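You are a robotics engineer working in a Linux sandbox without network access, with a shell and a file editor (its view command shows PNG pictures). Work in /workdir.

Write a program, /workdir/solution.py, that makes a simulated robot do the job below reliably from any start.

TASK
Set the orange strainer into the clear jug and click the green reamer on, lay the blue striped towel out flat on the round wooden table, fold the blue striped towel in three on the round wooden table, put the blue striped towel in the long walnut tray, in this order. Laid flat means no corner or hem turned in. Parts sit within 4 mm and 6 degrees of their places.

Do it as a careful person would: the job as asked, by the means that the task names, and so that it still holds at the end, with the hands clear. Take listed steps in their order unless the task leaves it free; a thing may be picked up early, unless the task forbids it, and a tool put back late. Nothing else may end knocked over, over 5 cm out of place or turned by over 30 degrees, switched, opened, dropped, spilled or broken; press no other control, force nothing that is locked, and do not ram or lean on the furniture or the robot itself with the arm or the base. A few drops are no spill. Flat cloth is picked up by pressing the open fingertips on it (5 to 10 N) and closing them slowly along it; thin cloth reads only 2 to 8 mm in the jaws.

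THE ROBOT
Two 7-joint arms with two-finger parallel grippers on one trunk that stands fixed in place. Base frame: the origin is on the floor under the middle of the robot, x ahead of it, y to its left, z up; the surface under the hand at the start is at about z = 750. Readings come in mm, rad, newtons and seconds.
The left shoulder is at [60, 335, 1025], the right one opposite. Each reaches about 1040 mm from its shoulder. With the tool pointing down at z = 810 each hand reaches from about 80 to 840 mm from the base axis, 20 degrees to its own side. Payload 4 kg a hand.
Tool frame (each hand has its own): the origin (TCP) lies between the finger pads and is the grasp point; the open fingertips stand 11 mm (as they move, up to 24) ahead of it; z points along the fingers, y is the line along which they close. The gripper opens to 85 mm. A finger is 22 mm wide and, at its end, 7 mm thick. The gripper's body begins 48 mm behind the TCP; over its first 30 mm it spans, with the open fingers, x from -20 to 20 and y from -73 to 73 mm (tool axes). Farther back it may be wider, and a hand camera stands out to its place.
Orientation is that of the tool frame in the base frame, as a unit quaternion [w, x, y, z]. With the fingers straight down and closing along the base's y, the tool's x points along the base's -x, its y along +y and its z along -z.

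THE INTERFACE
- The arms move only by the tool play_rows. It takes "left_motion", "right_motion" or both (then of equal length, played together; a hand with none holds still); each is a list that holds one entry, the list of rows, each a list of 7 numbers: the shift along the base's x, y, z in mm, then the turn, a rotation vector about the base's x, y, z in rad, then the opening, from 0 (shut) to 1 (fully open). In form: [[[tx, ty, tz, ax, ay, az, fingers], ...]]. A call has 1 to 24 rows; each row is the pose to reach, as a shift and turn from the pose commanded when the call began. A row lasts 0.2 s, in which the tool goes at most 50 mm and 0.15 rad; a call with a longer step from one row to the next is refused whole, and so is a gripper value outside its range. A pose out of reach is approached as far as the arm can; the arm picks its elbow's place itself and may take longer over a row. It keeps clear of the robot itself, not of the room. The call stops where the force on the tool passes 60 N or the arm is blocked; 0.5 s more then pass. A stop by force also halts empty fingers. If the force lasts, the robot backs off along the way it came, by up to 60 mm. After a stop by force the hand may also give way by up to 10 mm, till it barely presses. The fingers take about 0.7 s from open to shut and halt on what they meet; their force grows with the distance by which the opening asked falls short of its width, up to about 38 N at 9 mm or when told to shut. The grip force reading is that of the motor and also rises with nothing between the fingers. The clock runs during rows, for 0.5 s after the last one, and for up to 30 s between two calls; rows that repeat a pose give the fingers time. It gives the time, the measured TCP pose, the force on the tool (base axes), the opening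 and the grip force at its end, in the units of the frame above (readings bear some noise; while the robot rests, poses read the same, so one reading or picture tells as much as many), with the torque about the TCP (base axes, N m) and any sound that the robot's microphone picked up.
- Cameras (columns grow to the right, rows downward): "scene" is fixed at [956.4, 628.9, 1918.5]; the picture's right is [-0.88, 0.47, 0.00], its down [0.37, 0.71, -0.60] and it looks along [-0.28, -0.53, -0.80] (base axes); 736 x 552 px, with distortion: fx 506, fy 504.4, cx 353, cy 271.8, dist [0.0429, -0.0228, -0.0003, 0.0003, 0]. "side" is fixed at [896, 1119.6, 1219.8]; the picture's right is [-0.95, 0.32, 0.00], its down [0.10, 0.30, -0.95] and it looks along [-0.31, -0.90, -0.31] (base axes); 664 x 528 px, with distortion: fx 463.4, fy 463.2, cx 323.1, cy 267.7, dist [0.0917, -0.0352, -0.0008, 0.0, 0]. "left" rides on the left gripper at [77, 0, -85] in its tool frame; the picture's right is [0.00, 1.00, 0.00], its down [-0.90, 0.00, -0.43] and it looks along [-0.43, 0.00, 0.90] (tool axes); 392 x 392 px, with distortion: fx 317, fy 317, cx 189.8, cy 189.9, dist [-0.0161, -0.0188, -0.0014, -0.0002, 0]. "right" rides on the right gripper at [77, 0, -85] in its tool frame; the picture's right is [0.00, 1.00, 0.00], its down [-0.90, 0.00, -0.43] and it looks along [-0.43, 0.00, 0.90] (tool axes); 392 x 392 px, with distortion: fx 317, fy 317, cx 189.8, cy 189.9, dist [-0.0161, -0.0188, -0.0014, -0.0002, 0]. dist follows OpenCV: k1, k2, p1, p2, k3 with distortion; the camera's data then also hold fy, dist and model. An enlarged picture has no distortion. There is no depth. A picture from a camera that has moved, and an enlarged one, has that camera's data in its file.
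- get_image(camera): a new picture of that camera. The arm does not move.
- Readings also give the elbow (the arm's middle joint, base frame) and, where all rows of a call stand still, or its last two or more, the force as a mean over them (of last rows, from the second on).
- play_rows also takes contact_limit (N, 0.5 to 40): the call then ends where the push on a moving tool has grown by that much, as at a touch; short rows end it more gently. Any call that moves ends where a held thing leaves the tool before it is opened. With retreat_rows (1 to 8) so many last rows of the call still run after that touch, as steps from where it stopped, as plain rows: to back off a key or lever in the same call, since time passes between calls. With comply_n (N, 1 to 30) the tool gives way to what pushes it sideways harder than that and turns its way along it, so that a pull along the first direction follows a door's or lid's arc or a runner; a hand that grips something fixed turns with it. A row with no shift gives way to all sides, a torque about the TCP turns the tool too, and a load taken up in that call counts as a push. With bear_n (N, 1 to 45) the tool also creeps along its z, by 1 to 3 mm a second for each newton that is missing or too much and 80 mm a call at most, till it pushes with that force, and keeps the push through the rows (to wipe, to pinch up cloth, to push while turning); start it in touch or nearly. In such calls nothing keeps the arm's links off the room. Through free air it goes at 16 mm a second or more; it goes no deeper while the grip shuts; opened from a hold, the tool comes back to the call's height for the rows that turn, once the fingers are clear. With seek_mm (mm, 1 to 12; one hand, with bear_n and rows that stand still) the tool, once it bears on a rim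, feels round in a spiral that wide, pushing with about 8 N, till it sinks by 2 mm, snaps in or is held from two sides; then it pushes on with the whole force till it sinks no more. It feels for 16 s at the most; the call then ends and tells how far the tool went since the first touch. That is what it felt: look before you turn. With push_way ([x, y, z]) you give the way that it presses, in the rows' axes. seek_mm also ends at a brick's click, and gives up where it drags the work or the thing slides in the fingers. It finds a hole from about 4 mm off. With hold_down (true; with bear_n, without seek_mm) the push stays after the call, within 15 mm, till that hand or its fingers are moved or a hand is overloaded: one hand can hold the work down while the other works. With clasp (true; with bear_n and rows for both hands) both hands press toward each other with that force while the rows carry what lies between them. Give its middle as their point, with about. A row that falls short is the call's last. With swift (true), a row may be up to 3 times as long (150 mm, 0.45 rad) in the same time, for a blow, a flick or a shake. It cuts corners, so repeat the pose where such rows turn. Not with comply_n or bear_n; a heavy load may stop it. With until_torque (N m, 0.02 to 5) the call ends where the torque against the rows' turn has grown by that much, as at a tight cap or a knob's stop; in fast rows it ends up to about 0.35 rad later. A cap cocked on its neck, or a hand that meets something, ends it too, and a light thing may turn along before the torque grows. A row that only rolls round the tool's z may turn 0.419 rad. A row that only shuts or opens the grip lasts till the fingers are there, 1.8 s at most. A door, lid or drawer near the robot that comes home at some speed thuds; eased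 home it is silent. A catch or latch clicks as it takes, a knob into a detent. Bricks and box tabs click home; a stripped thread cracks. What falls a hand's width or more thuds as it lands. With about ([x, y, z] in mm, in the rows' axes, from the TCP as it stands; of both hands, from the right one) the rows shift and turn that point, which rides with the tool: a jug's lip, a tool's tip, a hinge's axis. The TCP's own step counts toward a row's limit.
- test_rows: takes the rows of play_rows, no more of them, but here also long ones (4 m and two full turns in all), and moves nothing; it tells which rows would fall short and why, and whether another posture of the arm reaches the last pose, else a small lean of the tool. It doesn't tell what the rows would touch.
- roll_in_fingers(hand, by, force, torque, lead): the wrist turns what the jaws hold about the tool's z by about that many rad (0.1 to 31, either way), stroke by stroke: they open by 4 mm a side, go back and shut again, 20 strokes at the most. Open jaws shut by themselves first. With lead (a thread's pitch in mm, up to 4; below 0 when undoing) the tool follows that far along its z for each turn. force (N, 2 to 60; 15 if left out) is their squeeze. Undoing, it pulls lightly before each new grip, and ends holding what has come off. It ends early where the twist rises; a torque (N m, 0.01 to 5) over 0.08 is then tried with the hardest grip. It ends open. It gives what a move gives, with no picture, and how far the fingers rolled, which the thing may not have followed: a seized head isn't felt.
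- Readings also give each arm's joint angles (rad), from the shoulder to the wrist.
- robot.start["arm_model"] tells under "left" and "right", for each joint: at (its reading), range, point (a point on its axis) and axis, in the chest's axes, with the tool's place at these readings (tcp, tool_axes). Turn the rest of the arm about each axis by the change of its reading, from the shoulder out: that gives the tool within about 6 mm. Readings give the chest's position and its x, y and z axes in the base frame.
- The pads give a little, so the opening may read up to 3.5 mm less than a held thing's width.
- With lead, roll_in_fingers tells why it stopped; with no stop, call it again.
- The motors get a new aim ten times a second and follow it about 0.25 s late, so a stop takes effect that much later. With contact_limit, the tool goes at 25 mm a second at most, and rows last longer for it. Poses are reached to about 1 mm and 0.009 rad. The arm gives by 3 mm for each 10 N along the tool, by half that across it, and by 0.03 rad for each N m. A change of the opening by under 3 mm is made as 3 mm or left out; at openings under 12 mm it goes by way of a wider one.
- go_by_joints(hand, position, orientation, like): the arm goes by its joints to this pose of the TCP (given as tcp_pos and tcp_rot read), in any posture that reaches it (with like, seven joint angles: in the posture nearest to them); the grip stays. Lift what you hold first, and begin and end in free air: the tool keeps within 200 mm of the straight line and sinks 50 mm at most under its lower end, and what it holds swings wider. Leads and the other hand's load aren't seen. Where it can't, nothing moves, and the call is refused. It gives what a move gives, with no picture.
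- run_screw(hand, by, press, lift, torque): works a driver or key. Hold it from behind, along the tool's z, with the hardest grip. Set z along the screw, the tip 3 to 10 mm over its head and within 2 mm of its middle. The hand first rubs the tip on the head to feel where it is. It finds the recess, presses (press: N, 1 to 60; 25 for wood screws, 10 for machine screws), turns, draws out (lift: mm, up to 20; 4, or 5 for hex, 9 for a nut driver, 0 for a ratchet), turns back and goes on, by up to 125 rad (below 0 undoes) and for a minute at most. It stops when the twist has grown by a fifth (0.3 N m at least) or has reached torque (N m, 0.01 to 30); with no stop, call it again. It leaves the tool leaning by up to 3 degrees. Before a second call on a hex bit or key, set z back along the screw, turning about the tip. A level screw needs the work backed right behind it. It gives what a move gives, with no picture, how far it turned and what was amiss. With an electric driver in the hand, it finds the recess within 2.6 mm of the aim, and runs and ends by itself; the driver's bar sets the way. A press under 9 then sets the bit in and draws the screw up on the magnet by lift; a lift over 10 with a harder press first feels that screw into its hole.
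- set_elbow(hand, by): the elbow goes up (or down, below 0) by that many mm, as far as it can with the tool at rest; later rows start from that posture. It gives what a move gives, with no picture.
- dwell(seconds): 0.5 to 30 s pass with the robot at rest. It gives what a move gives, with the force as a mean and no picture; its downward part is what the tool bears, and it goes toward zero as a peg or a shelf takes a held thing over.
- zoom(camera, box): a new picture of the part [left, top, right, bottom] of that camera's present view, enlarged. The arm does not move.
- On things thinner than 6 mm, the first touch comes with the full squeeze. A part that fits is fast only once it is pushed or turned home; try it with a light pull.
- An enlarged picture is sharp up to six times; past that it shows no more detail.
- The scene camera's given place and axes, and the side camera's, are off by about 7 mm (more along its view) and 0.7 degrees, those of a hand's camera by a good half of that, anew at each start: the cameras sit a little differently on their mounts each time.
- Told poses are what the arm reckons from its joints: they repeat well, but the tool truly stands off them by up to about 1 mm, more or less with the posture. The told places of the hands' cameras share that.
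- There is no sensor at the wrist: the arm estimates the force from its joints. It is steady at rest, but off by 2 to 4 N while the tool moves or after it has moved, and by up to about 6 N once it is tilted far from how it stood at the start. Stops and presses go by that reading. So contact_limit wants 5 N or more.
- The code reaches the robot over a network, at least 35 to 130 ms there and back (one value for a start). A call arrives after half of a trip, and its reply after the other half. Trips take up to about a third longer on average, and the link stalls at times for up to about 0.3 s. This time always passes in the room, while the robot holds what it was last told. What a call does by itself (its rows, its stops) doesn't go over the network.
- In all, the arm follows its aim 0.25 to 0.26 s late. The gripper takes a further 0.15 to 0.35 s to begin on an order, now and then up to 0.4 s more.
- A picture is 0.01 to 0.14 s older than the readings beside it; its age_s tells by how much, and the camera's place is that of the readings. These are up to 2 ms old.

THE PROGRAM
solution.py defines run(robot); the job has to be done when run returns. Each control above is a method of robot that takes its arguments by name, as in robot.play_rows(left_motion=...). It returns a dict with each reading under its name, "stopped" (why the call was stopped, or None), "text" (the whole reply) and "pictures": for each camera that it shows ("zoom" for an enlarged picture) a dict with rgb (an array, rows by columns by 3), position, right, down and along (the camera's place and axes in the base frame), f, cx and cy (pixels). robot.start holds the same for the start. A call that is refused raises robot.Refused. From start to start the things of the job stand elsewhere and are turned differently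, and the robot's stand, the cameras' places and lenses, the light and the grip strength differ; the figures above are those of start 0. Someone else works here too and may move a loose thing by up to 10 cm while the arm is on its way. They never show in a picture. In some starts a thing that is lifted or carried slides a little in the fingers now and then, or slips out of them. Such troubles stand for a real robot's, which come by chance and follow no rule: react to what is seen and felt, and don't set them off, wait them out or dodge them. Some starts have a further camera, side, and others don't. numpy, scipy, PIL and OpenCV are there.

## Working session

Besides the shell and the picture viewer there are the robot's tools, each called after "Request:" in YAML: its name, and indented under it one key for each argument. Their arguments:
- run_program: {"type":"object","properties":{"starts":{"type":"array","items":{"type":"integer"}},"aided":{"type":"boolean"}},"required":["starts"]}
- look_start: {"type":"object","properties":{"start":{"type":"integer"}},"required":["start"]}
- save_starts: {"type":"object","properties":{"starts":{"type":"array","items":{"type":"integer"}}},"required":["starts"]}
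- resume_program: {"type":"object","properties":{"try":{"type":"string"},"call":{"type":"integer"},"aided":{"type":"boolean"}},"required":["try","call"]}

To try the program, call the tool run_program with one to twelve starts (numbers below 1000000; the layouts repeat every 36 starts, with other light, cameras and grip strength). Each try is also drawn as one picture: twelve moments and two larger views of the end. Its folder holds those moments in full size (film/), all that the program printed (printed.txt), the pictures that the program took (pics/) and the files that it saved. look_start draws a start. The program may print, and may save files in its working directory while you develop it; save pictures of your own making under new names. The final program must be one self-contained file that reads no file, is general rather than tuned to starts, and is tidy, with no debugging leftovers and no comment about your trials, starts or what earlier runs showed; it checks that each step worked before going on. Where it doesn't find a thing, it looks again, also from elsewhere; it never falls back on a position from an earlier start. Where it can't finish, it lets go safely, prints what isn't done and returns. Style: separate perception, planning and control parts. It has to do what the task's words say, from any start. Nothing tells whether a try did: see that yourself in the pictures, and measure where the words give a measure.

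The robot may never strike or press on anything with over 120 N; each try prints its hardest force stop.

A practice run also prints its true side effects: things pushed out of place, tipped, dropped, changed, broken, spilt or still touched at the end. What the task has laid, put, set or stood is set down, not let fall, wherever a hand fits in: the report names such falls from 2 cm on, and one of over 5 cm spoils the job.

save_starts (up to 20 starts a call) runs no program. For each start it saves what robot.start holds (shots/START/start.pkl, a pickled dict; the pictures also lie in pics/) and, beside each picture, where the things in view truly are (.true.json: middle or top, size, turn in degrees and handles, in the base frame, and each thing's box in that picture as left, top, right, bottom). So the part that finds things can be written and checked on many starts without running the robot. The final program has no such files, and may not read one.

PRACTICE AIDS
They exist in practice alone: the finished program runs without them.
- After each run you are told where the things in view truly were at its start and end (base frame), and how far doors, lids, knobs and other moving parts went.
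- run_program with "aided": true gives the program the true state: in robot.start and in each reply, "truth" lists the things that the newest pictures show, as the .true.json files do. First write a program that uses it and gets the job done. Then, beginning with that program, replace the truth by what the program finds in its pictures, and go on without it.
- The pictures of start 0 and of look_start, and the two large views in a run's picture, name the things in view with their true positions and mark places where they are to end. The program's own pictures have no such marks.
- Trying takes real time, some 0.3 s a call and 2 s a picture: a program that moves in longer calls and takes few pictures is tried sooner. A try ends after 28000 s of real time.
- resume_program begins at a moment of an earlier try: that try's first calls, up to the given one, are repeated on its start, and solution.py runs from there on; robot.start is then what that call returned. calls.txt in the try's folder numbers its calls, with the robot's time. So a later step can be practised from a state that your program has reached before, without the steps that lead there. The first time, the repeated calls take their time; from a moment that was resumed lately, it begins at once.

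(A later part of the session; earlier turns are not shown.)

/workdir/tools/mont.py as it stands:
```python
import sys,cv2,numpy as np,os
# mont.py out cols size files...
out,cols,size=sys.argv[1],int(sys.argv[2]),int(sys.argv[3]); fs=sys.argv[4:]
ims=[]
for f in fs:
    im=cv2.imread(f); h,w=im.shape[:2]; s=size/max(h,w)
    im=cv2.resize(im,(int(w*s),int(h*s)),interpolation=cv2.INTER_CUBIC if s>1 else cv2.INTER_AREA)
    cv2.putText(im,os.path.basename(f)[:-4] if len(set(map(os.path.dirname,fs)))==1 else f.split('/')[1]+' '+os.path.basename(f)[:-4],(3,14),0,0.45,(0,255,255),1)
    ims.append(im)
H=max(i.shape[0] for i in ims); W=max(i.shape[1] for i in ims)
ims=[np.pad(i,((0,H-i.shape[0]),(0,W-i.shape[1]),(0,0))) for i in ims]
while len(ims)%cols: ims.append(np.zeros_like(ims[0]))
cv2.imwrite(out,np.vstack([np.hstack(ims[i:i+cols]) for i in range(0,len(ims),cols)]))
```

View /workdir/view/m.png

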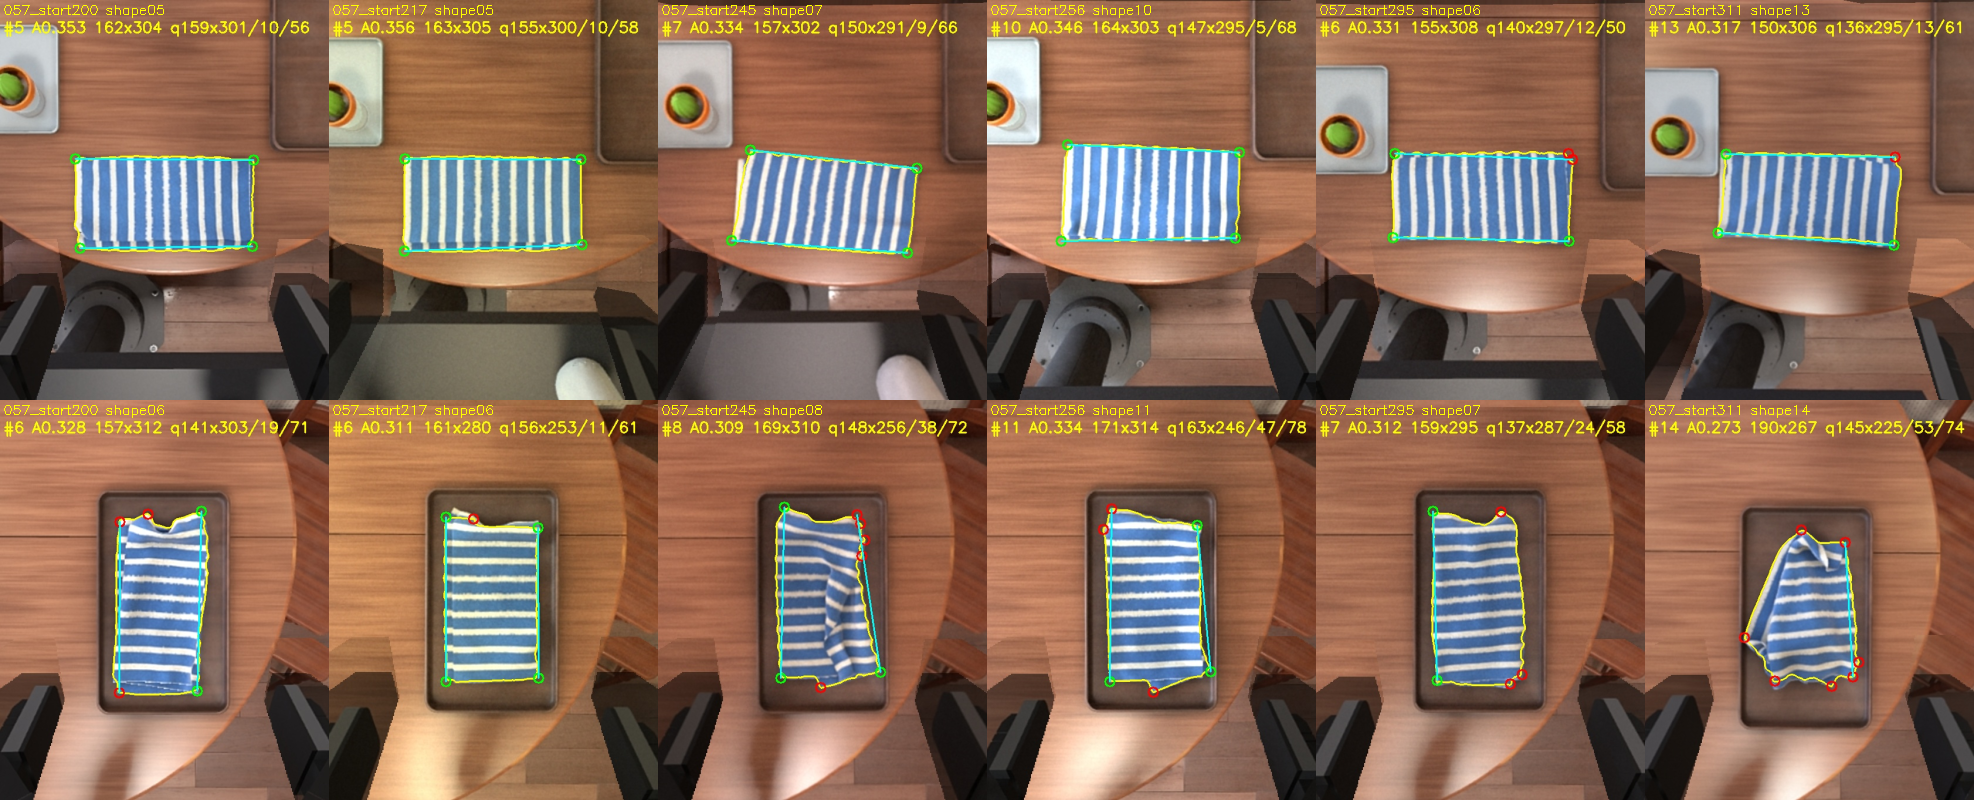

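```bash
cd /workdir && grep -A14 ">> lay_outward" runs/057_start287/log.txt | head -12 | cut -c1-260; grep "## shape [3-8] " runs/057_start287/log.txt | cut -c1-200; grep -A8 ">> pull_straight" runs/057_start287/log.txt | head -20 | cut -c1-200; python3 tools/mont.py view/m.png 4 480 runs/057_start287/shape0{3,4,6,8}.jpg runs/057_start311/shape0{2,3}.jpg runs/057_start200/shape0{2,3}.jpg
```

```text
>> lay_outward call 123 t262
    124  268.4 n17 | l [ 474.1 -237.1 1156.6] F[-1.6 -6.9  0.3] w3.2 g12 s13 | r [ 480.8 -491.3 1160.7] F[-1.6  7.1 -0.8] w2.6 g10 s5
    125  272.2 n16 | l [ 610.9 -233.4  986.6] F[-1.7 -4.   0.7] w2.6 g10 s17 | r [ 618.9 -489.8  990.2] F[-1.7  4.3  0.1] w2.6 g10 s8
    126  275.9 n16 | l [ 832.  -233.9  800.4] F[-2.6 -4.7  0.6] w2.9 g10 s-19 | r [ 837.9 -488.8  806.6] F[-1.9  5.5 -0.6] w2.6 g10 s-1
>> let_go call 126 t276
    127  277.2 n3 | l [ 830.4 -235.   777.9] F[-2.7 -5.  -1.2] w2.6 g10 s-21 | r [ 837.9 -489.3  781.3] F[-1.2  3.3 -0.6] w2.6 g10 s-2
    128  279.6 n5 | l [ 832.5 -232.4  800.5] F[-2.3 -1.3 -0.8] w62.1 g0 s-19 | r [ 838.8 -490.9  794.4] F[-0.9  0.6  0. ] w62.1 g0 s-1
    129  280.9 n3 | l [ 804.  -221.4  843.7] F[-2.3 -3.5  1.9] w62.1 g0 s-23 | r [ 818.8 -489.5  847.7] F[-2.7  0.6 -1.1] w62.1 g0 s-2
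    130  286.8 n16 | l [675.2 -10.3 971.8] F[-3.  -1.9  0.1] w70.7 g0 s7 | r [ 742.3 -448.8 1028.9] F[-3.  -0.2 -0.7] w70.7 g0 s1
    131  290.4 n15 | l [ 390.1  425.1 1028.5] F[-2.7 -2.1 -0.5] w84.8 g0 s-1 | r [ 569.8 -364.2 1200.3] F[-1.6 -0.2 -0.7] w83.8 g0 s-3
    133  292.4 n6 | r [ 401.9 -364.8 1178.7] F[-2.1 -0.2 -1.9] w83.8 g0 s3
## shape 5 A0.976 448x303 q441x297/18/0 h[291] cut 14 [([463, -472], 1, 0), ([887, -511], -1, 1), ([909, -226], 1, 0)] 
## shape 3 A0.930 429x302 q417x295/16/68 h[296] cut 0 [([375, -505], 1, 0), ([403, -525], 1, 0), ([792, -533], -1, 1), ([806, -240], 1, 1), ([379, -230], -1, 0)] 
## shape 4 A0.981 452x300 q447x294/17/70 h[296, 296] cut 0 [([406, -507], 1, 0), ([838, -534], -1, 1), ([851, -241], 1, 1), ([404, -222], -1, 1)] 
## shape 5 A0.976 448x303 q441x297/18/0 h[291] cut 14 [([463, -472], 1, 0), ([887, -511], -1, 1), ([909, -226], 1, 0)] 
## shape 6 A0.972 448x303 q440x296/18/49 h[300, 291] cut 0 [([462, -475], 1, 0), ([887, -512], -1, 1), ([907, -225], 1, 0), ([469, -183], -1, 1)] 
## shape 7 A0.982 451x302 q445x295/16/0 h[293] cut 63 [([412, -470], 1, 1), ([853, -498], -1, 1), ([865, -208], 1, 0)] 
## shape 8 A0.982 450x302 q444x294/13/59 h[298, 292] cut 0 [([413, -472], 1, 1), ([853, -499], -1, 1), ([863, -208], 1, 0), ([421, -180], -1, 1)] 
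>> pull_straight call 106 t214
    107  223.0 n23 | l [ 767.6 -248.5  815.6] F[-3.6 -0.9  1. ] w19.8 g0 s2 | r [ 774.  -498.7  819.1] F[-2.3  0.8  0.1] w19.8 g0 s26
    108  225.8 n11 | l [ 768.  -249.6  775.2] F[-2.5 -2.   4.5] w19.8 g0 s1 | r [ 773.7 -498.9  777.3] F[-1.1  1.6  3.1] w19.8 g0 s26
    109  227.5 n6 | l [ 815.6 -251.3  775. ] F[-3.2  0.   6.5] w19.8 g0 s8 | r [ 821.5 -499.1  777. ] F[-2.2  1.2  3.9] w19.8 g1 s26
    110  229.2 n2 | l [ 815.2 -250.6  811.7] F[-2.  -2.1  0.2] w19.8 g0 s8 | r [ 820.9 -500.6  814.8] F[-2.6  1.4 -0.9] w19.5 g0 s26
    111  233.9 n14 | l [663.8  -8.  975.1] F[-3.1 -1.   1.1] w44.2 g0 s1 | r [ 728.5 -458.6 1038. ] F[-2.   0.4  0. ] w44.2 g0 s3
    112  237.2 n13 | l [ 390.4  425.2 1028.9] F[-2.2 -0.3  0.9] w85.1 g0 s-1 | r [ 569.5 -364.1 1200. ] F[-2.8 -0.3  0.8] w85.1 g0 s-1
    114  239.3 n6 | r [ 402.4 -364.7 1178.1] F[-2.4  0.5 -0.9] w85.1 g0 s-0
## shape 4 A0.981 452x300 q447x294/17/70 h[296, 296] cut 0 [([406, -507], 1, 0), ([838, -534], -1, 1), ([851, -241], 1, 1), ([404, -222], -1, 1)] 
--
>> pull_straight call 138 t298
    139  304.6 n20 | l [ 489.5 -206.6  816.2] F[-4.4  0.  -0.5] w20.5 g0 s13 | r [ 473.3 -457.7  815.9] F[-2.   1.5  0.1] w19.5 g0 s-2
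    140  307.7 n11 | l [ 490.3 -206.3  776.2] F[-3.8 -1.2  1.2] w20.5 g0 s13 | r [ 474.3 -458.   775.7] F[-1.5  0.4  1.8] w19.5 g0 s-2 stopped in row 11 (right hand): CONTACT
    141  308.4 n1 | l [ 490.3 -206.4  776. ] F[-4.2 -0.9  3. ] w20.5 g1 s13 | r [ 474.3 -458.   775.6] F[-2.2  0.6  4.5] w19.5 g0 s-2
    142  310.2 n6 | l [ 443.4 -203.2  776. ] F[-1.8 -1.6  3.4] w20.5 g1 s12 | r [ 428.  -454.8  775.6] F[-0.6  0.8  5.2] w19.5 g0 s-2
    143  311.1 n2 | l [ 442.2 -202.7  814.4] F[-0.6 -1.5 -2.6] w20.5 g0 s12 | r [ 425.2 -454.3  813.4] F[-2.3  0.1 -0.2] w19.5 g0 s-2
    144  316.6 n19 | l [ 390.2  425.6 1028.3] F[-2.4 -0.4 -1. ] w84.8 g0 s-2 | r [ 569.5 -364.9 1199.7] F[-2.6  0.4  0.2] w85.1 g0 s-3
    146  318.6 n6 | r [ 401.2 -365.5 1178. ] F[-1.7  1.3  0.2] w85.1 g0 s3
## shape 7 A0.982 451x302 q445x295/16/0 h[293] cut 63 [([412, -470], 1, 1), ([853, -498], -1, 1), ([865, -208], 1, 0)] 
```

View /workdir/view/m.png

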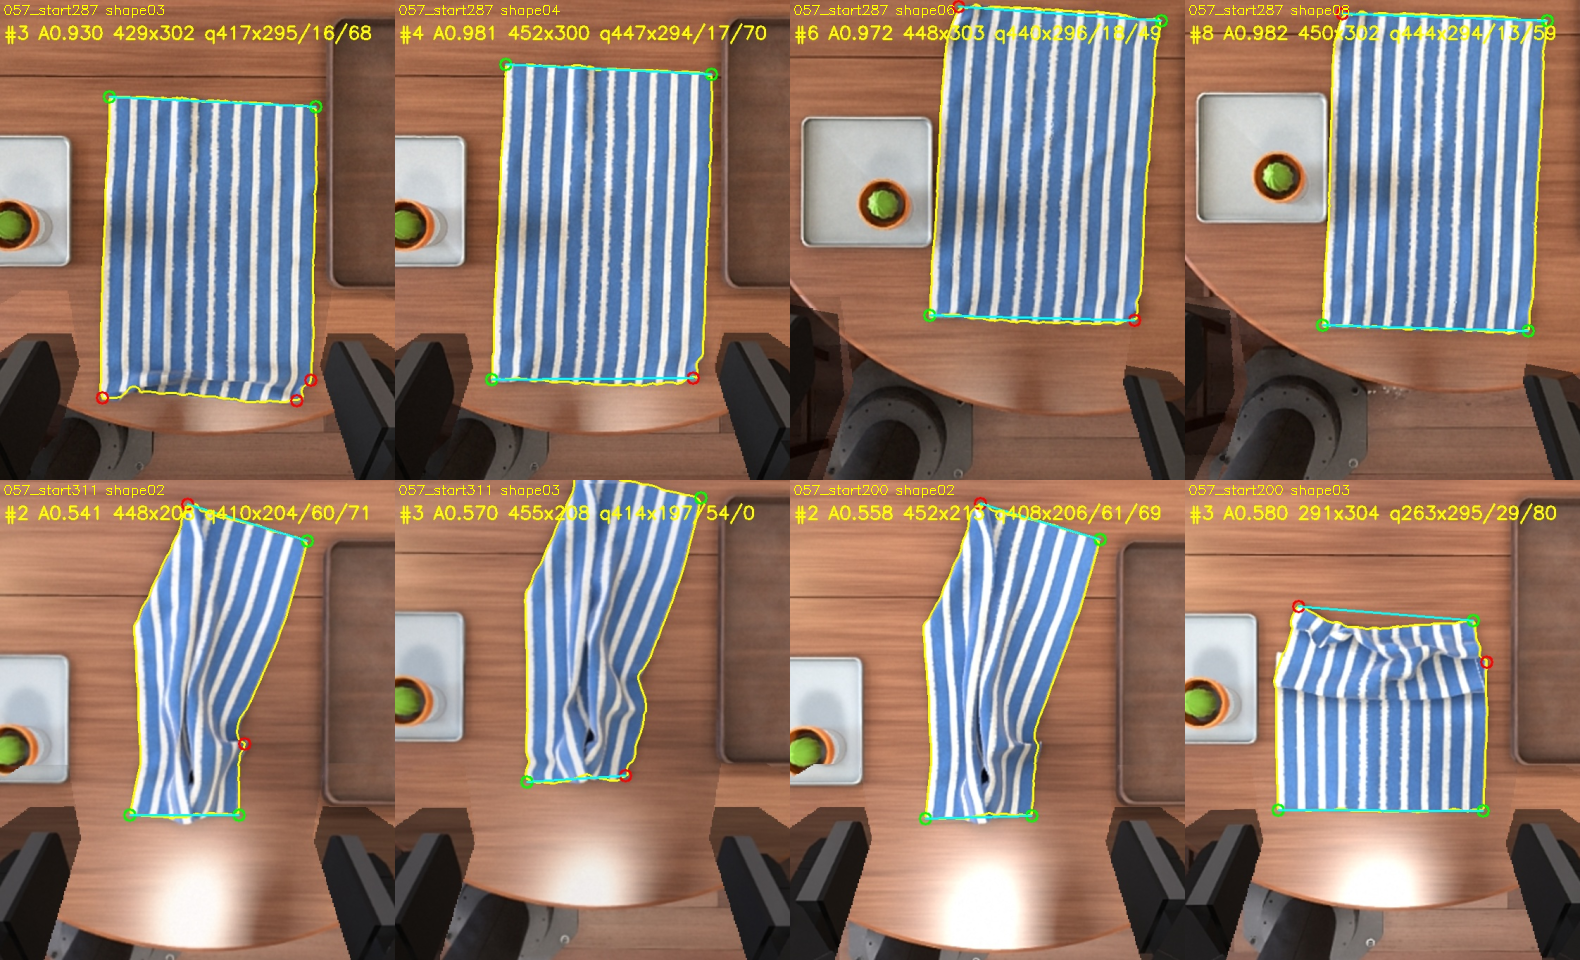

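```bash
cd /workdir && ls && wc -l src/*.py && cat tools/build.sh && cat src/00_head.py src/30_planning.py
```

```text
__pycache__
dev
pics
runs
shots
solution.py
src
src_bak_1815
src_bak_1915
src_bak_2035
start0
tools
view
  114 src/00_head.py
  113 src/20_camera.py
  190 src/21_things.py
  206 src/22_towel.py
  293 src/30_planning.py
  154 src/40_control.py
  101 src/50_base.py
  250 src/52_press.py
  399 src/54_towel.py
 1820 total
#!/bin/bash
cd /workdir
if [ -z "$1" ]; then cat src/*.py | sed -e :a -e '/^\n*$/{$d;N;ba' -e '}' > solution.py; else cat src/*.py dev/hooks.py dev/claim.py dev/$1.py > solution.py; fi
python3 -m py_compile solution.py && wc -l solution.py; date +%T
"""Assemble the citrus press, then flatten the striped towel, fold it in three and put it in the tray.

The file has four parts: perception (pictures to places and shapes), planning (places to hand
poses and paths), control (paths to robot calls) and the task steps, which join them.
Lengths are in mm and angles in degrees, in the robot's base frame.
"""
import re
from contextlib import contextmanager, suppress
from dataclasses import dataclass, replace
from itertools import permutations

import cv2
import numpy as np
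from scipy.ndimage import gaussian_filter1d, map_coordinates
from scipy.optimize import least_squares
from scipy.signal import fftconvolve
from scipy.spatial.distance import cdist
from scipy.spatial.transform import Rotation

HANDS = ("left", "right")
OTHER = {"left": "right", "right": "left"}
SIDE = {"left": 1, "right": -1}
UP = np.array([0.0, 0.0, 1.0])

# Sizes of the things.
TABLE_Z, TABLE_RADIUS = 750.0, 505.0
TOWEL_LENGTH, TOWEL_WIDTH, CLOTH_THICKNESS = 450.0, 300.0, 2.5
TOWEL_AREA, THIRD = TOWEL_LENGTH * TOWEL_WIDTH, TOWEL_LENGTH / 3
TRAYS = {"press tray": dict(size=(180.0, 180.0), height=12.0, wall=4.0),
         "walnut tray": dict(size=(370.0, 220.0), height=25.0, wall=5.0)}

# Sizes of a hand, in its tool frame.
FULL_OPENING = 85.0
FINGERTIP = 24.0
WRIST = 309.6
CAMERA_PLACE = np.array([77.0, 0.0, -85.0])
CAMERA_AXIS = np.array([-0.43, 0.0, 0.903])


class StepFailed(Exception):
    """A step did not go as planned; it may be tried anew after a fresh look."""


class NoWay(StepFailed):
    """No pose serves for a step, which therefore was not begun."""


class Slipped(StepFailed):
    """What a hand held has left it."""


def vec(*values):
    return np.array(values, float)


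def norm(v):
    return np.linalg.norm(v, axis=-1)


def unit(v):
    return np.asarray(v, float) / max(norm(v), 1e-9)


def direction(angle):
    return np.stack([np.cos(np.radians(angle)), np.sin(np.radians(angle))], axis=-1)


def angle_of(v):
    return np.degrees(np.arctan2(v[..., 1], v[..., 0]))


def left_of(v):
    return np.stack([-v[..., 1], v[..., 0]], axis=-1)


def wrap(angle, period=360.0):
    return (angle + period / 2) % period - period / 2


def at_height(place, z):
    return vec(place[0], place[1], z)


@dataclass
class Block:
    """An upright prism with rounded corners. With a wall it is a tray, whose floor is as thick as that wall."""
    centre: np.ndarray
    size: tuple
    angle: float
    top: float
    rounding: float = 15.0
    wall: float = 0.0

    @staticmethod
    def cylinder(centre, radius, top):
        return Block(np.asarray(centre[:2], float), (2 * radius, 2 * radius), 0.0, top, radius)

    def local(self, points):
        axis, offset = direction(self.angle), points[..., :2] - self.centre
        return np.stack([offset @ axis, offset @ left_of(axis)], axis=-1)

    def gap_in_plan(self, points):
        """Distance of points from the footprint, below zero inside it."""
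        excess = np.abs(self.local(points)) - (np.array(self.size) / 2 - self.rounding)
        return norm(np.maximum(excess, 0)) + np.minimum(excess.max(axis=-1), 0) - self.rounding

    def gap(self, points):
        """Distance of points from the prism or, of a tray, from its wall."""
        aside, above = self.gap_in_plan(points), points[..., 2] - self.top
        if self.wall:
            aside = np.maximum(aside, -aside - self.wall)
        return np.hypot(np.maximum(aside, 0), np.maximum(above, 0)) + np.minimum(np.maximum(aside, above), 0)


# ======================================================================================
# Planning
# ======================================================================================
# A pose is [x, y, z, yaw, lean x, lean y, opening]: the place of the shut fingertips, the heading
# of the camera's side of the upright hand, and the way and angle by which the fingers lean.

PLACE, HEIGHT, YAW, LEAN, OPENING = slice(0, 3), 2, 3, slice(4, 6), 6
UPPER_ARM, FOREARM = 421.0, 314.4
LONGEST_REACH, SHORTEST_REACH, MOST_WRIST_BEND, MOST_WRIST_ROLL = 722.0, 280.0, 108.0, 135.0
OUT_OF_BOUNDS = 1000.0
LEANS = np.array([(x, y) for x in range(-40, 85, 5) for y in range(-80, 85, 5) if np.hypot(x, y) <= 80], float)


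def make_pose(place, yaw, lean=(0.0, 0.0), opening=FULL_OPENING):
    return np.array([*place, yaw, *lean, opening], float)


def altered(pose, shift=(0.0, 0.0, 0.0), **fields):
    """A copy of a pose, shifted and with the named fields (place, height, yaw, opening) set."""
    pose = pose.copy()
    for name, value in fields.items():
        pose[dict(place=PLACE, height=HEIGHT, yaw=YAW, opening=OPENING)[name]] = value
    pose[:len(shift)] += shift
    return pose


def tool_axes(poses):
    """Rotation matrices of poses; their columns are the tool's x, y and z."""
    yaw, zero = poses[..., YAW], np.zeros(poses.shape[:-1])
    lean = Rotation.from_rotvec(np.radians(np.stack([poses[..., 5], -poses[..., 4], zero], axis=-1)))
    turn = Rotation.from_rotvec(np.radians(np.stack([zero, zero, yaw], axis=-1)))
    return (lean * turn).as_matrix() * vec(1, -1, -1)


def tool_centre(poses):
    return poses[..., PLACE] - FINGERTIP * tool_axes(poses)[..., 2]


def pose_from_reading(position, quaternion, opening, near_yaw):
    axes = Rotation.from_quat(np.roll(quaternion, -1)).as_matrix()
    lean = unit(axes[:2, 2]) * np.degrees(np.arccos(np.clip(-axes[2, 2], -1, 1)))
    pose = make_pose(position + FINGERTIP * axes[:, 2], 0.0, lean, opening)
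    side = tool_axes(pose).T @ axes[:, 0]
    return altered(pose, yaw=near_yaw + wrap(-angle_of(side) - near_yaw))


def lowest_fingertip(pose):
    """Height of the lowest point of the fingertips."""
    x, y, z = tool_axes(pose)[2]
    opening = pose[OPENING]
    return pose[HEIGHT] + (fingertip_reach(opening) - FINGERTIP) * z - 11 * abs(x) - (opening / 2 + 5) * abs(y)


def fingertips_at(pose, z):
    """The pose raised or lowered so that its lowest fingertip is at a height."""
    return altered(pose, (0, 0, z - lowest_fingertip(pose)))


def hand_spheres(opening):
    """Spheres (x, y, z, radius, in the tool frame) that fill the hand and wrist, fingertips first."""
    half, tip = opening / 2, fingertip_reach(opening)
    fingers = [(x, side * (half + y), z, radius)
               for y, z, width, radius in ((4, tip - 6, 6, 6), (5, tip - 19, 5, 7), (7, tip - 34, 4, 10),
                                           (15, tip - 50, 5, 14))
               for x in (-width, width) for side in (-1, 1)]
    palm = [(0, y * (36 + 0.2 * opening), z, 21) for y in (-1, -0.5, 0, 0.5, 1) for z in (-58, -80)]
    wrist = [(0, 0, -115, 41)] + [(0, 0, z, 47) for z in range(-150, -320, -32)]
    camera = [(80, y, -95, 24) for y in (-12, 12)] + [(50, 0, -115, 22)]
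    return np.array(fingers + palm + wrist + camera, float)


def arm_joints(shoulder, poses):
    """Places of the raised elbow and of the wrist for poses."""
    wrist = poses[:, PLACE] - (FINGERTIP + WRIST) * tool_axes(poses)[..., 2] - shoulder
    span = norm(wrist)[:, None]
    outward = wrist / span
    upward = UP - outward * outward[:, 2:]
    upward /= np.maximum(norm(upward), 1e-6)[:, None]
    run = (span ** 2 + UPPER_ARM ** 2 - FOREARM ** 2) / (2 * span)
    return shoulder + outward * run + upward * np.sqrt(np.maximum(UPPER_ARM ** 2 - run ** 2, 0)), shoulder + wrist


def penalty(margin, wanted):
    return (np.maximum(wanted - margin, 0) / wanted) ** 2 * 4 + OUT_OF_BOUNDS * (margin < 0)


class Planner:
    """Chooses hand poses and paths that the arms can reach and that keep clear of the things."""

    def __init__(self, shoulders):
        self.shoulders = shoulders
        self.obstacles = {}

    def surface(self, place):
        """Height of the table, or of the tray's floor, at a place."""
        return TABLE_Z + sum(block.wall for block in self.obstacles.values() if block.gap_in_plan(place) < 0)

    def bearing(self, hand, place):
        return float(angle_of(place[:2] - self.shoulders[hand][:2]))

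    def reach_margin(self, hand, poses):
        elbow, wrist = arm_joints(self.shoulders[hand], poses)
        forearm, arm = (wrist - elbow) / FOREARM, wrist - self.shoulders[hand]
        bend = np.degrees(np.arccos(np.clip(np.sum(forearm * tool_axes(poses)[..., 2], axis=1), -1, 1)))
        roll = np.abs(poses[:, YAW] - angle_of(arm))
        return np.min([LONGEST_REACH - norm(arm), norm(arm) - SHORTEST_REACH, 4 * (MOST_WRIST_BEND - bend),
                       4 * (MOST_WRIST_ROLL - roll), arm[:, 0] - 60, norm(arm[:, :2]) - 120], axis=0)

    def wrist_drop(self, hand, poses):
        """How far the hand is bent the way that the elbow bends; if it were straight, the wrist might flip over."""
        elbow, wrist = arm_joints(self.shoulders[hand], poses)
        hinge = np.cross(elbow - self.shoulders[hand], wrist - elbow)
        inward = np.cross(hinge, wrist - elbow)
        sine = np.sum(inward * tool_axes(poses)[..., 2], axis=1) / np.maximum(norm(inward), 1e-6)
        return np.degrees(np.arcsin(np.clip(sine, -1, 1)))

    def reaches(self, hand, place):
        poses, _ = self.leaning(make_pose(place, self.bearing(hand, place), opening=0), 0.0)
        return self.reach_margin(hand, poses).max() > 15

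    def clearances(self, poses):
        """For the table and for each thing, the gaps between it and the hand in poses of one opening."""
        spheres = hand_spheres(poses[0, OPENING])
        centres = tool_centre(poses)[:, None] + np.einsum("nij,mj->nmi", tool_axes(poses), spheres[:, :3])
        gaps = [centres[:, 12:, 2] - TABLE_Z - spheres[12:, 3]]
        gaps += [block.gap(centres) - spheres[:, 3] for block in self.obstacles.values()]
        return np.array([gap.min(axis=1) for gap in gaps])

    def arm_spheres(self, hand, poses):
        """Centres, for each pose, and radii of spheres that roughly fill a whole arm."""
        elbow, wrist = arm_joints(self.shoulders[hand], poses)
        hand_parts = np.array([(0, 0, 0, 30), (0, -35, -65, 38), (0, 35, -65, 38), (75, 0, -95, 32), (0, 0, -130, 46),
                               (0, 0, -190, 48), (0, 0, -250, 48)], float)
        centres = [tool_centre(poses)[:, None] + np.einsum("nij,mj->nmi", tool_axes(poses), hand_parts[:, :3])]
        for start, end in ((wrist, elbow), (elbow, self.shoulders[hand])):
            centres.append(start[:, None] + np.linspace(0, 0.8, 5)[:, None] * (end - start)[:, None])
        return np.concatenate(centres, axis=1), np.concatenate([hand_parts[:, 3], np.full(10, 55.0)])

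    def arm_gap(self, hand, poses, other_pose):
        centres, radii = self.arm_spheres(hand, poses)
        others = self.arm_spheres(OTHER[hand], other_pose[None])[0][0]
        apart = cdist(centres.reshape(-1, 3), others).reshape(len(poses), len(radii), len(radii))
        return (apart - radii - radii[:, None]).min(axis=(1, 2))

    def costs(self, hand, poses, other_pose=None):
        """Cost of poses of one opening: small if they are upright, well in reach and well clear."""
        costs = ((norm(poses[:, LEAN]) / 45) ** 2 + penalty(self.reach_margin(hand, poses), 15)
                 + penalty(self.clearances(poses), 20).sum(axis=0)
                 + (np.maximum(20 - self.wrist_drop(hand, poses), 0) / 8) ** 2)
        return costs if other_pose is None else costs + penalty(self.arm_gap(hand, poses, other_pose) - 10, 50)

    def best(self, hand, choices, other_pose=None):
        """The cheapest of the choices (poses and their own costs), and its cost."""
        poses, own_costs = choices
        costs = self.costs(hand, poses, other_pose) + own_costs
        if costs.min() >= OUT_OF_BOUNDS:
            raise NoWay(f"the {hand} hand finds no way to {np.round(poses[0, PLACE])}")
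        return poses[np.argmin(costs)], costs.min()

    def best_pair(self, choices):
        """Poses for both hands that keep clear of each other."""
        pairs = []
        for first in HANDS:
            pose, cost = self.best(first, choices[first])
            with suppress(StepFailed):
                second, more = self.best(OTHER[first], choices[OTHER[first]], pose)
                pairs.append((cost + more, {first: pose, OTHER[first]: second}))
        if not pairs:
            raise NoWay("the arms would be in each other's way")
        return min(pairs, key=lambda pair: pair[0])[1]

    def level_poses(self, hand, place, opening, most_tilt):
        """Poses at a place with both fingertips at one height: every heading, tilted forward or back."""
        bearing = self.bearing(hand, place)
        return np.array([make_pose(place, yaw, direction(yaw) * tilt, opening)
                         for yaw in bearing + np.arange(-130, 131, 5)
                         for tilt in np.arange(-30, most_tilt + 1, 2)])

    def presses(self, hand, place, opening, heading_cost=np.zeros_like):
        """Choices of pose with the open fingertips on the table at a place, and with no rim between them."""
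        poses = self.level_poses(hand, at_height(place, self.surface(place) + CLOTH_THICKNESS), opening, 58)
        closing = sum(penalty(self.clearances(poses * vec(1, 1, 1, 1, 1, 1, share))[1:].min(axis=0) - 3, 5)
                      for share in (0.0, 0.33, 0.67))
        poses[:, PLACE] += (FINGERTIP - fingertip_reach(opening)) * tool_axes(poses)[..., 2]
        poses[:, HEIGHT] += 11 * np.sin(np.radians(norm(poses[:, LEAN])))
        return poses, closing + heading_cost(poses[:, YAW]) + ((poses[:, YAW] - self.bearing(hand, place)) / 200) ** 2

    def leaning(self, pose, lean):
        """Choices of lean for a pose, best near the given one."""
        poses = np.tile(pose, (len(LEANS), 1))
        poses[:, LEAN] = LEANS
        return poses, (norm(LEANS - lean) / 10) ** 2

    def looks(self, target, distance, heading, slant, opening):
        """Choices of pose whose camera looks at a target, best with that heading and slant from the vertical.

        A hand that is not open may hold something, and looks past it with the upper half of its picture.
        """
        camera_tilt = np.degrees(np.arcsin(-CAMERA_AXIS[0])) - 14 * (opening < FULL_OPENING)
        sight = vec(-np.sin(np.radians(camera_tilt)), 0, np.cos(np.radians(camera_tilt)))
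        turns, slants = (grid.ravel() for grid in np.meshgrid(np.arange(-60, 61, 10), np.arange(-20, 46, 2)))
        poses = np.array([make_pose(target, heading + turn, direction(heading + turn) * (camera_tilt + tilt), opening)
                          for turn, tilt in zip(turns, slants)])
        poses[:, PLACE] -= tool_axes(poses) @ (distance * sight + CAMERA_PLACE - FINGERTIP * UP)
        return poses, (turns / 12) ** 2 + ((slants - slant) / 4) ** 2

    def lean_along(self, hand, path, keep_end, other_path):
        """The path with its leans chosen anew; the first pose keeps its own, and so may the last."""
        change = np.sum((LEANS[:, None] - LEANS[None]) ** 2, axis=-1) / 60
        total, origins = np.sum((LEANS - path[0, LEAN]) ** 2, axis=-1) * 10, []
        for pose, other_pose in zip(path[1:], other_path[1:]):
            poses, _ = self.leaning(pose, 0.0)
            ways = total[None] + change
            origins.append(ways.argmin(axis=1))
            total = ways.min(axis=1) + self.costs(hand, poses, other_pose)
        if keep_end:
            total = total + np.sum((LEANS - path[-1, LEAN]) ** 2, axis=-1) * 10
        chosen = [int(total.argmin())]
        for origin in origins[::-1]:
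            chosen.append(origin[chosen[-1]])
        leaned = path.copy()
        leaned[1:, LEAN] = gaussian_filter1d(LEANS[chosen[::-1]], 0.7, axis=0, mode="nearest")[1:]
        if keep_end:
            leaned[-1] = path[-1]
        return leaned

    def paths(self, starts, waypoints, step, keep_end):
        """Paths of equal length for the hands, straight from waypoint to waypoint."""
        straight = subdivide({hand: np.array([starts[hand], *way]) for hand, way in waypoints.items()}, step, 6.0)
        paths = {}
        for hand in sorted(straight):
            other = OTHER[hand]
            other_path = paths.get(other, [None if other in straight else starts[other]] * len(straight[hand]))
            paths[hand] = self.lean_along(hand, straight[hand], keep_end, other_path)
        return paths


def subdivide(paths, step, turn):
    """Paths of equal length, with poses put between so that no step is over `step` mm and `turn` degrees."""
    counts = 1
    for path in paths.values():
        change = np.diff(path, axis=0)
        angle = np.hypot(np.abs(change[:, YAW]) + 0.3 * norm(change[:, LEAN]), norm(change[:, LEAN]))
        counts = np.maximum(counts, np.ceil(np.maximum(norm(change[:, PLACE]) / step, angle / turn) - 1e-6))
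    marks = np.concatenate([[0], np.cumsum(counts)])
    return {hand: np.stack([np.interp(np.arange(marks[-1] + 1), marks, column) for column in path.T], axis=-1)
            for hand, path in paths.items()}


def near_axis(angle, tolerance):
    """Cost of headings by how far they are from an axis, either way along it."""
    def cost(yaw):
        miss = np.abs(wrap(yaw - angle, 180))
        return (miss / tolerance) ** 2 + OUT_OF_BOUNDS * (miss > 40)

    return cost


@dataclass
class Lane:
    """The free strip of table for the flat towel, from the middle of its near hem outward."""
    origin: np.ndarray
    angle: float

    @property
    def axis(self):
        return direction(self.angle)

    def at(self, along, left=0.0, height=0.0):
        return at_height(self.origin + along * self.axis + left * left_of(self.axis), TABLE_Z + height)

    def local(self, place):
        return vec(self.axis, left_of(self.axis)) @ (place[:2] - self.origin)


def choose_lane(table_centre, obstacles):
    """The lane that is nearest to the robot and clear of the table's edge and of all things."""
    along, left = np.meshgrid(np.linspace(0, TOWEL_LENGTH, 16), np.linspace(-0.5, 0.5, 11) * TOWEL_WIDTH)
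    best, best_cost = None, np.inf
    for angle in np.arange(-20, 21, 2):
        axis = direction(angle)
        towel = along.reshape(-1, 1) * axis + left.reshape(-1, 1) * left_of(axis)
        origins = table_centre + np.mgrid[-470:-330:5, -200:201:5].reshape(2, -1).T
        places = origins[:, None] + towel
        edge = TABLE_RADIUS - norm(places - table_centre).max(axis=1)
        cost = origins[:, 0] / 20 + (angle / 8) ** 2 + penalty(edge - 25, 20)
        for block in obstacles:
            cost += penalty(block.gap_in_plan(places).min(axis=1), 40)
        if cost.min() < best_cost:
            best, best_cost = Lane(origins[cost.argmin()], float(angle)), cost.min()
    return best
```

```bash
cd /workdir && cat src/40_control.py src/50_base.py
```

```text
# ======================================================================================
# Control
# ======================================================================================

FAST, CARRY, SLOW = 45.0, 32.0, 12.0  # mm in a row
ROW_TURN, ROWS_IN_CALL = 8.0, 24
GIVE = 0.7  # mm by which the commanded pose must pass a surface for each newton
CLOTH_READING = 0.5
USUAL_POSTURE = [0.0, 0.5, 0.0, 1.6, 0.0, 1.0, 0.0]


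class Arms:
    """Moves the hands, keeps their commanded poses and reads their senses."""

    def __init__(self, robot):
        self.robot, self.reading = robot, robot.start
        self.mount_error = {hand: np.zeros(6) for hand in HANDS}
        self.heard_click = False
        self.shoulders, self.pose = {}, {}
        chest, chest_axes = np.array(robot.start["chest position"]), np.array(robot.start["chest axes"])
        for hand in HANDS:
            model = robot.start["arm_model"][hand]
            self.shoulders[hand] = chest + np.array(model["point"][1]) @ chest_axes
            bearing = angle_of(np.array(self.reading[hand + "_tcp_pos"]) - self.shoulders[hand])
            roll = np.degrees(self.reading[hand + "_joint angles"][6]) * np.sign(model["axis"][6][2])
            self.pose[hand] = self.measured(hand, min(self.width(hand), FULL_OPENING), bearing + roll)

    def measured(self, hand, opening, near_yaw):
        return pose_from_reading(np.array(self.reading[hand + "_tcp_pos"]), self.reading[hand + "_tcp_rot"],
                                 opening, near_yaw)

    def width(self, hand):
        return self.reading[hand + "_gripper_width"]

    def force(self, hand):
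        return np.array(self.reading[hand + "_contact_force"])

    def _ask(self, control, **arguments):
        try:
            return getattr(self.robot, control)(**arguments)
        except self.robot.Refused as refusal:
            raise StepFailed(f"{control} was refused: {refusal}") from refusal

    def view(self, hand):
        picture = self._ask("get_image", camera=hand)["pictures"][hand]
        return View.from_picture(picture, self.width(hand)).remounted(self.mount_error[hand])

    def _rows(self, hand, poses):
        start = self.pose[hand]
        turns = Rotation.from_matrix(tool_axes(poses) @ tool_axes(start).T).as_rotvec()
        fingers = np.clip(poses[:, OPENING:] / FULL_OPENING, 0, 1)
        return [np.hstack([tool_centre(poses) - tool_centre(start), turns, fingers]).tolist()]

    def _play(self, paths, options):
        motions = {hand + "_motion": self._rows(hand, poses) for hand, poses in paths.items()}
        self.reading = self._ask("play_rows", **motions, **options)
        for sound in re.findall(r"\b(snap|pop)\b", self.reading["text"].partition("heard")[2]):
            self.heard_click = sound == "snap"
        return self.reading["stopped"] or ""

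    def _call(self, paths, options):
        """Plays up to one call's rows; tells whether they ended at a touch."""
        stopped = self._play(paths, options)
        fell_short, miss = "out of reach" in self.reading["text"], 0.0
        for hand, poses in paths.items():
            goal = poses[-1]
            actual = self.measured(hand, goal[OPENING], goal[YAW])
            miss = max(miss, norm(actual[:OPENING] - goal[:OPENING]))
            self.pose[hand] = actual if stopped or fell_short else goal.copy()
        if "left the tool" in stopped:
            raise Slipped("what was held has slipped")
        if stopped and "contact_limit" in options:
            return True
        if stopped or miss > (6 if fell_short else 20):
            raise StepFailed(stopped or "an arm fell short of its path")
        return False

    def follow(self, paths, step=FAST, rest=0, **options):
        """Follows paths that begin at the present poses; tells whether a touch ended them."""
        paths = {hand: np.vstack([path[1:]] + [path[-1:]] * rest)
                 for hand, path in subdivide(paths, step, ROW_TURN).items()}
        count = len(next(iter(paths.values())))
        for rows in np.array_split(np.arange(count), -(-count // ROWS_IN_CALL)):
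            if self._call({hand: path[rows] for hand, path in paths.items()}, options):
                return True
        return False

    def move(self, goals, step=FAST, **options):
        """Goes straight to a pose, or through a list of poses, with each of the given hands."""
        return self.follow({hand: np.vstack([self.pose[hand], goal]) for hand, goal in goals.items()},
                           step, **options)

    def shift(self, hands, shift, step=FAST, **options):
        return self.move({hand: altered(self.pose[hand], shift) for hand in hands}, step, **options)

    def set_opening(self, hands, opening):
        self.move({hand: altered(self.pose[hand], opening=opening) for hand in hands})

    def adopt_reading(self, hand):
        """Takes the measured pose of a hand in free air for its commanded one."""
        self.pose[hand] = self.measured(hand, self.pose[hand][OPENING], self.pose[hand][YAW])

    def press_down(self, goals, newtons):
        """Lowers the hands to goals on a surface and trims their heights till each presses that hard."""
        free = {hand: self.force(hand)[2] for hand in goals}
        self.move({hand: altered(goal, (0, 0, -GIVE * newtons)) for hand, goal in goals.items()},
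                  step=4, contact_limit=newtons + 4)
        for _ in range(3):
            missing = {hand: newtons - (self.force(hand)[2] - free[hand]) for hand in goals}
            trims = {hand: altered(self.pose[hand], (0, 0, -0.8 * GIVE * lack))
                     for hand, lack in missing.items() if not -5 < lack < 2.5}
            if not trims:
                return
            self.move(trims)

    def lower_to_touch(self, hand, goal, newtons):
        """Lowers a hand toward a goal till it sinks no more; returns the height that it got to."""
        height = np.inf
        while self.move({hand: goal}, step=2, contact_limit=newtons) and self.pose[hand][HEIGHT] < height - 1:
            height = self.pose[hand][HEIGHT]
        return self.measured(hand, 0, 0)[HEIGHT]

    def bear(self, hand, newtons, **seeking):
        """Pushes straight down that hard and eases off again; returns the height that the hand got to."""
        stopped = self._play({hand: np.tile(self.pose[hand], (12, 1))},
                             dict(bear_n=newtons, push_way=[0, 0, -1], **seeking))
        self.adopt_reading(hand)
        if "left the tool" in stopped:
            raise Slipped("what was held has slipped")
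        reached = self.pose[hand]
        if not stopped:
            self.pose[hand] = altered(reached, (0, 0, -GIVE * self.force(hand)[2]))
            self.move({hand: reached}, SLOW)
        return reached[HEIGHT]

    def raise_elbow(self, hand):
        """Brings an elbow that has drifted aside back over its arm, where the planner counts on it."""
        sag = arm_joints(self.shoulders[hand], self.pose[hand][None])[0][0, 2] - self.reading[hand + "_elbow"][2]
        if sag > 30:
            self.reading = self._ask("set_elbow", hand=hand, by=float(sag))

    def has_flipped(self, hand):
        return abs(self.reading[hand + "_joint angles"][4]) > np.pi / 2

    def go_in_usual_posture(self, hand, pose):
        turn = np.roll(Rotation.from_matrix(tool_axes(pose)).as_quat(), 1)
        self.reading = self._ask("go_by_joints", hand=hand, position=tool_centre(pose).tolist(),
                                 orientation=turn.tolist(), like=USUAL_POSTURE)
        self.pose[hand] = self.measured(hand, self.pose[hand][OPENING], pose[YAW])

    def holds(self, hand):
        return self.pose[hand][OPENING] == 0 and self.width(hand) > CLOTH_READING


# ======================================================================================
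# The task
# ======================================================================================

TRAVEL_HEIGHT = 170.0


def report(failure):
    print(f"Trying anew: {failure}.")


def repeat_till_done(next_step, recover, most):
    """Calls `next_step` till it tells that all is done, and `recover` after each failure; tells whether it did."""
    for _ in range(most):
        try:
            if next_step():
                return True
        except StepFailed as failure:
            report(failure)
            for _ in range(3):
                with suppress(StepFailed):
                    recover()
                    break
    return False


class Workplace:
    """The robot with what it knows of the table and the things on it."""

    def __init__(self, robot):
        self.arms = Arms(robot)
        self.planner = Planner(self.arms.shoulders)
        self.table_centre = None

    def carry(self, waypoints, step=CARRY, keep_end=False):
        """Takes the hands through waypoints, leaning them as reach and clearance demand."""
        for hand in waypoints:
            self.arms.raise_elbow(hand)
        self.arms.follow(self.planner.paths(self.arms.pose, waypoints, step, keep_end), step)

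    def travel(self, goals, height=TRAVEL_HEIGHT, step=FAST):
        """Takes the hands up, over all things and down to their goals."""
        safe, waypoints = TABLE_Z + height, {}
        for hand, goal in goals.items():
            start = self.arms.pose[hand]
            waypoints[hand] = [altered(start, height=max(start[HEIGHT], safe)),
                               altered(goal, height=max(goal[HEIGHT], safe)), goal]
        self.carry(waypoints, step, keep_end=True)

    def rest_pose(self, hand):
        shoulder = self.arms.shoulders[hand]
        return make_pose(shoulder + vec(330, 90 * SIDE[hand], -20), 0.0)

    def withdraw(self, hand):
        """Takes an empty hand to its rest, by the joints if its wrist has flipped over."""
        if self.arms.has_flipped(hand):
            with suppress(StepFailed):
                self.arms.shift([hand], (0, 0, max(TABLE_Z + 250 - self.arms.pose[hand][HEIGHT], 1.0)))
            self.arms.go_in_usual_posture(hand, self.rest_pose(hand))
        self.travel({hand: self.rest_pose(hand)})

    def choose(self, hand, choices):
        return self.planner.best(hand, choices, self.arms.pose[OTHER[hand]])[0]

    def look(self, hand, target, distance, heading, slant=0.0):
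        """A view of a target; the other hand makes room unless it holds something."""
        other, goals = OTHER[hand], {}
        if not self.arms.holds(other) and norm(self.arms.pose[other] - self.rest_pose(other)) > 10:
            goals[other] = self.rest_pose(other)
        holding = self.arms.holds(hand)
        choices = self.planner.looks(target, distance, heading, slant, 0.0 if holding else FULL_OPENING)
        goals[hand] = self.planner.best(hand, choices, goals.get(other, self.arms.pose[other]))[0]
        self.travel(goals, *((0.0, CARRY) if holding else ()))
        return self.arms.view(hand)

    def survey(self):
        """Finds the table and its two trays, from ever more places till all are found."""
        views = []
        for ahead, lefts in ((600, (60, -240, -540)), (800, (-560, -200, 160)), (420, (300, -50, -400))):
            for target in (vec(ahead, left, TABLE_Z) for left in lefts):
                views.append(self.look("right", target, 620, 0.7 * self.planner.bearing("right", target)))
            try:
                self.table_centre = find_table(views, vec(700, 0))
                for name, tray in TRAYS.items():
                    self.planner.obstacles[name] = find_tray(views, self.table_centre, 450, **tray)
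                return
            except StepFailed as failure:
                report(failure)
        raise StepFailed("the table with its two trays was not found")

    def relocate_tray(self, name):
        """Looks where a tray is by now."""
        for distance, slant in ((480, 0), (620, 12), (620, 24)):
            known = at_height(self.planner.obstacles[name].centre, TABLE_Z)
            view = self.look("right", known, distance, self.planner.bearing("right", known), slant)
            with suppress(StepFailed):
                self.planner.obstacles[name] = find_tray([view], known, 150, **TRAYS[name])
                return self.planner.obstacles[name]
        raise StepFailed(f"the {name} was not found")
```

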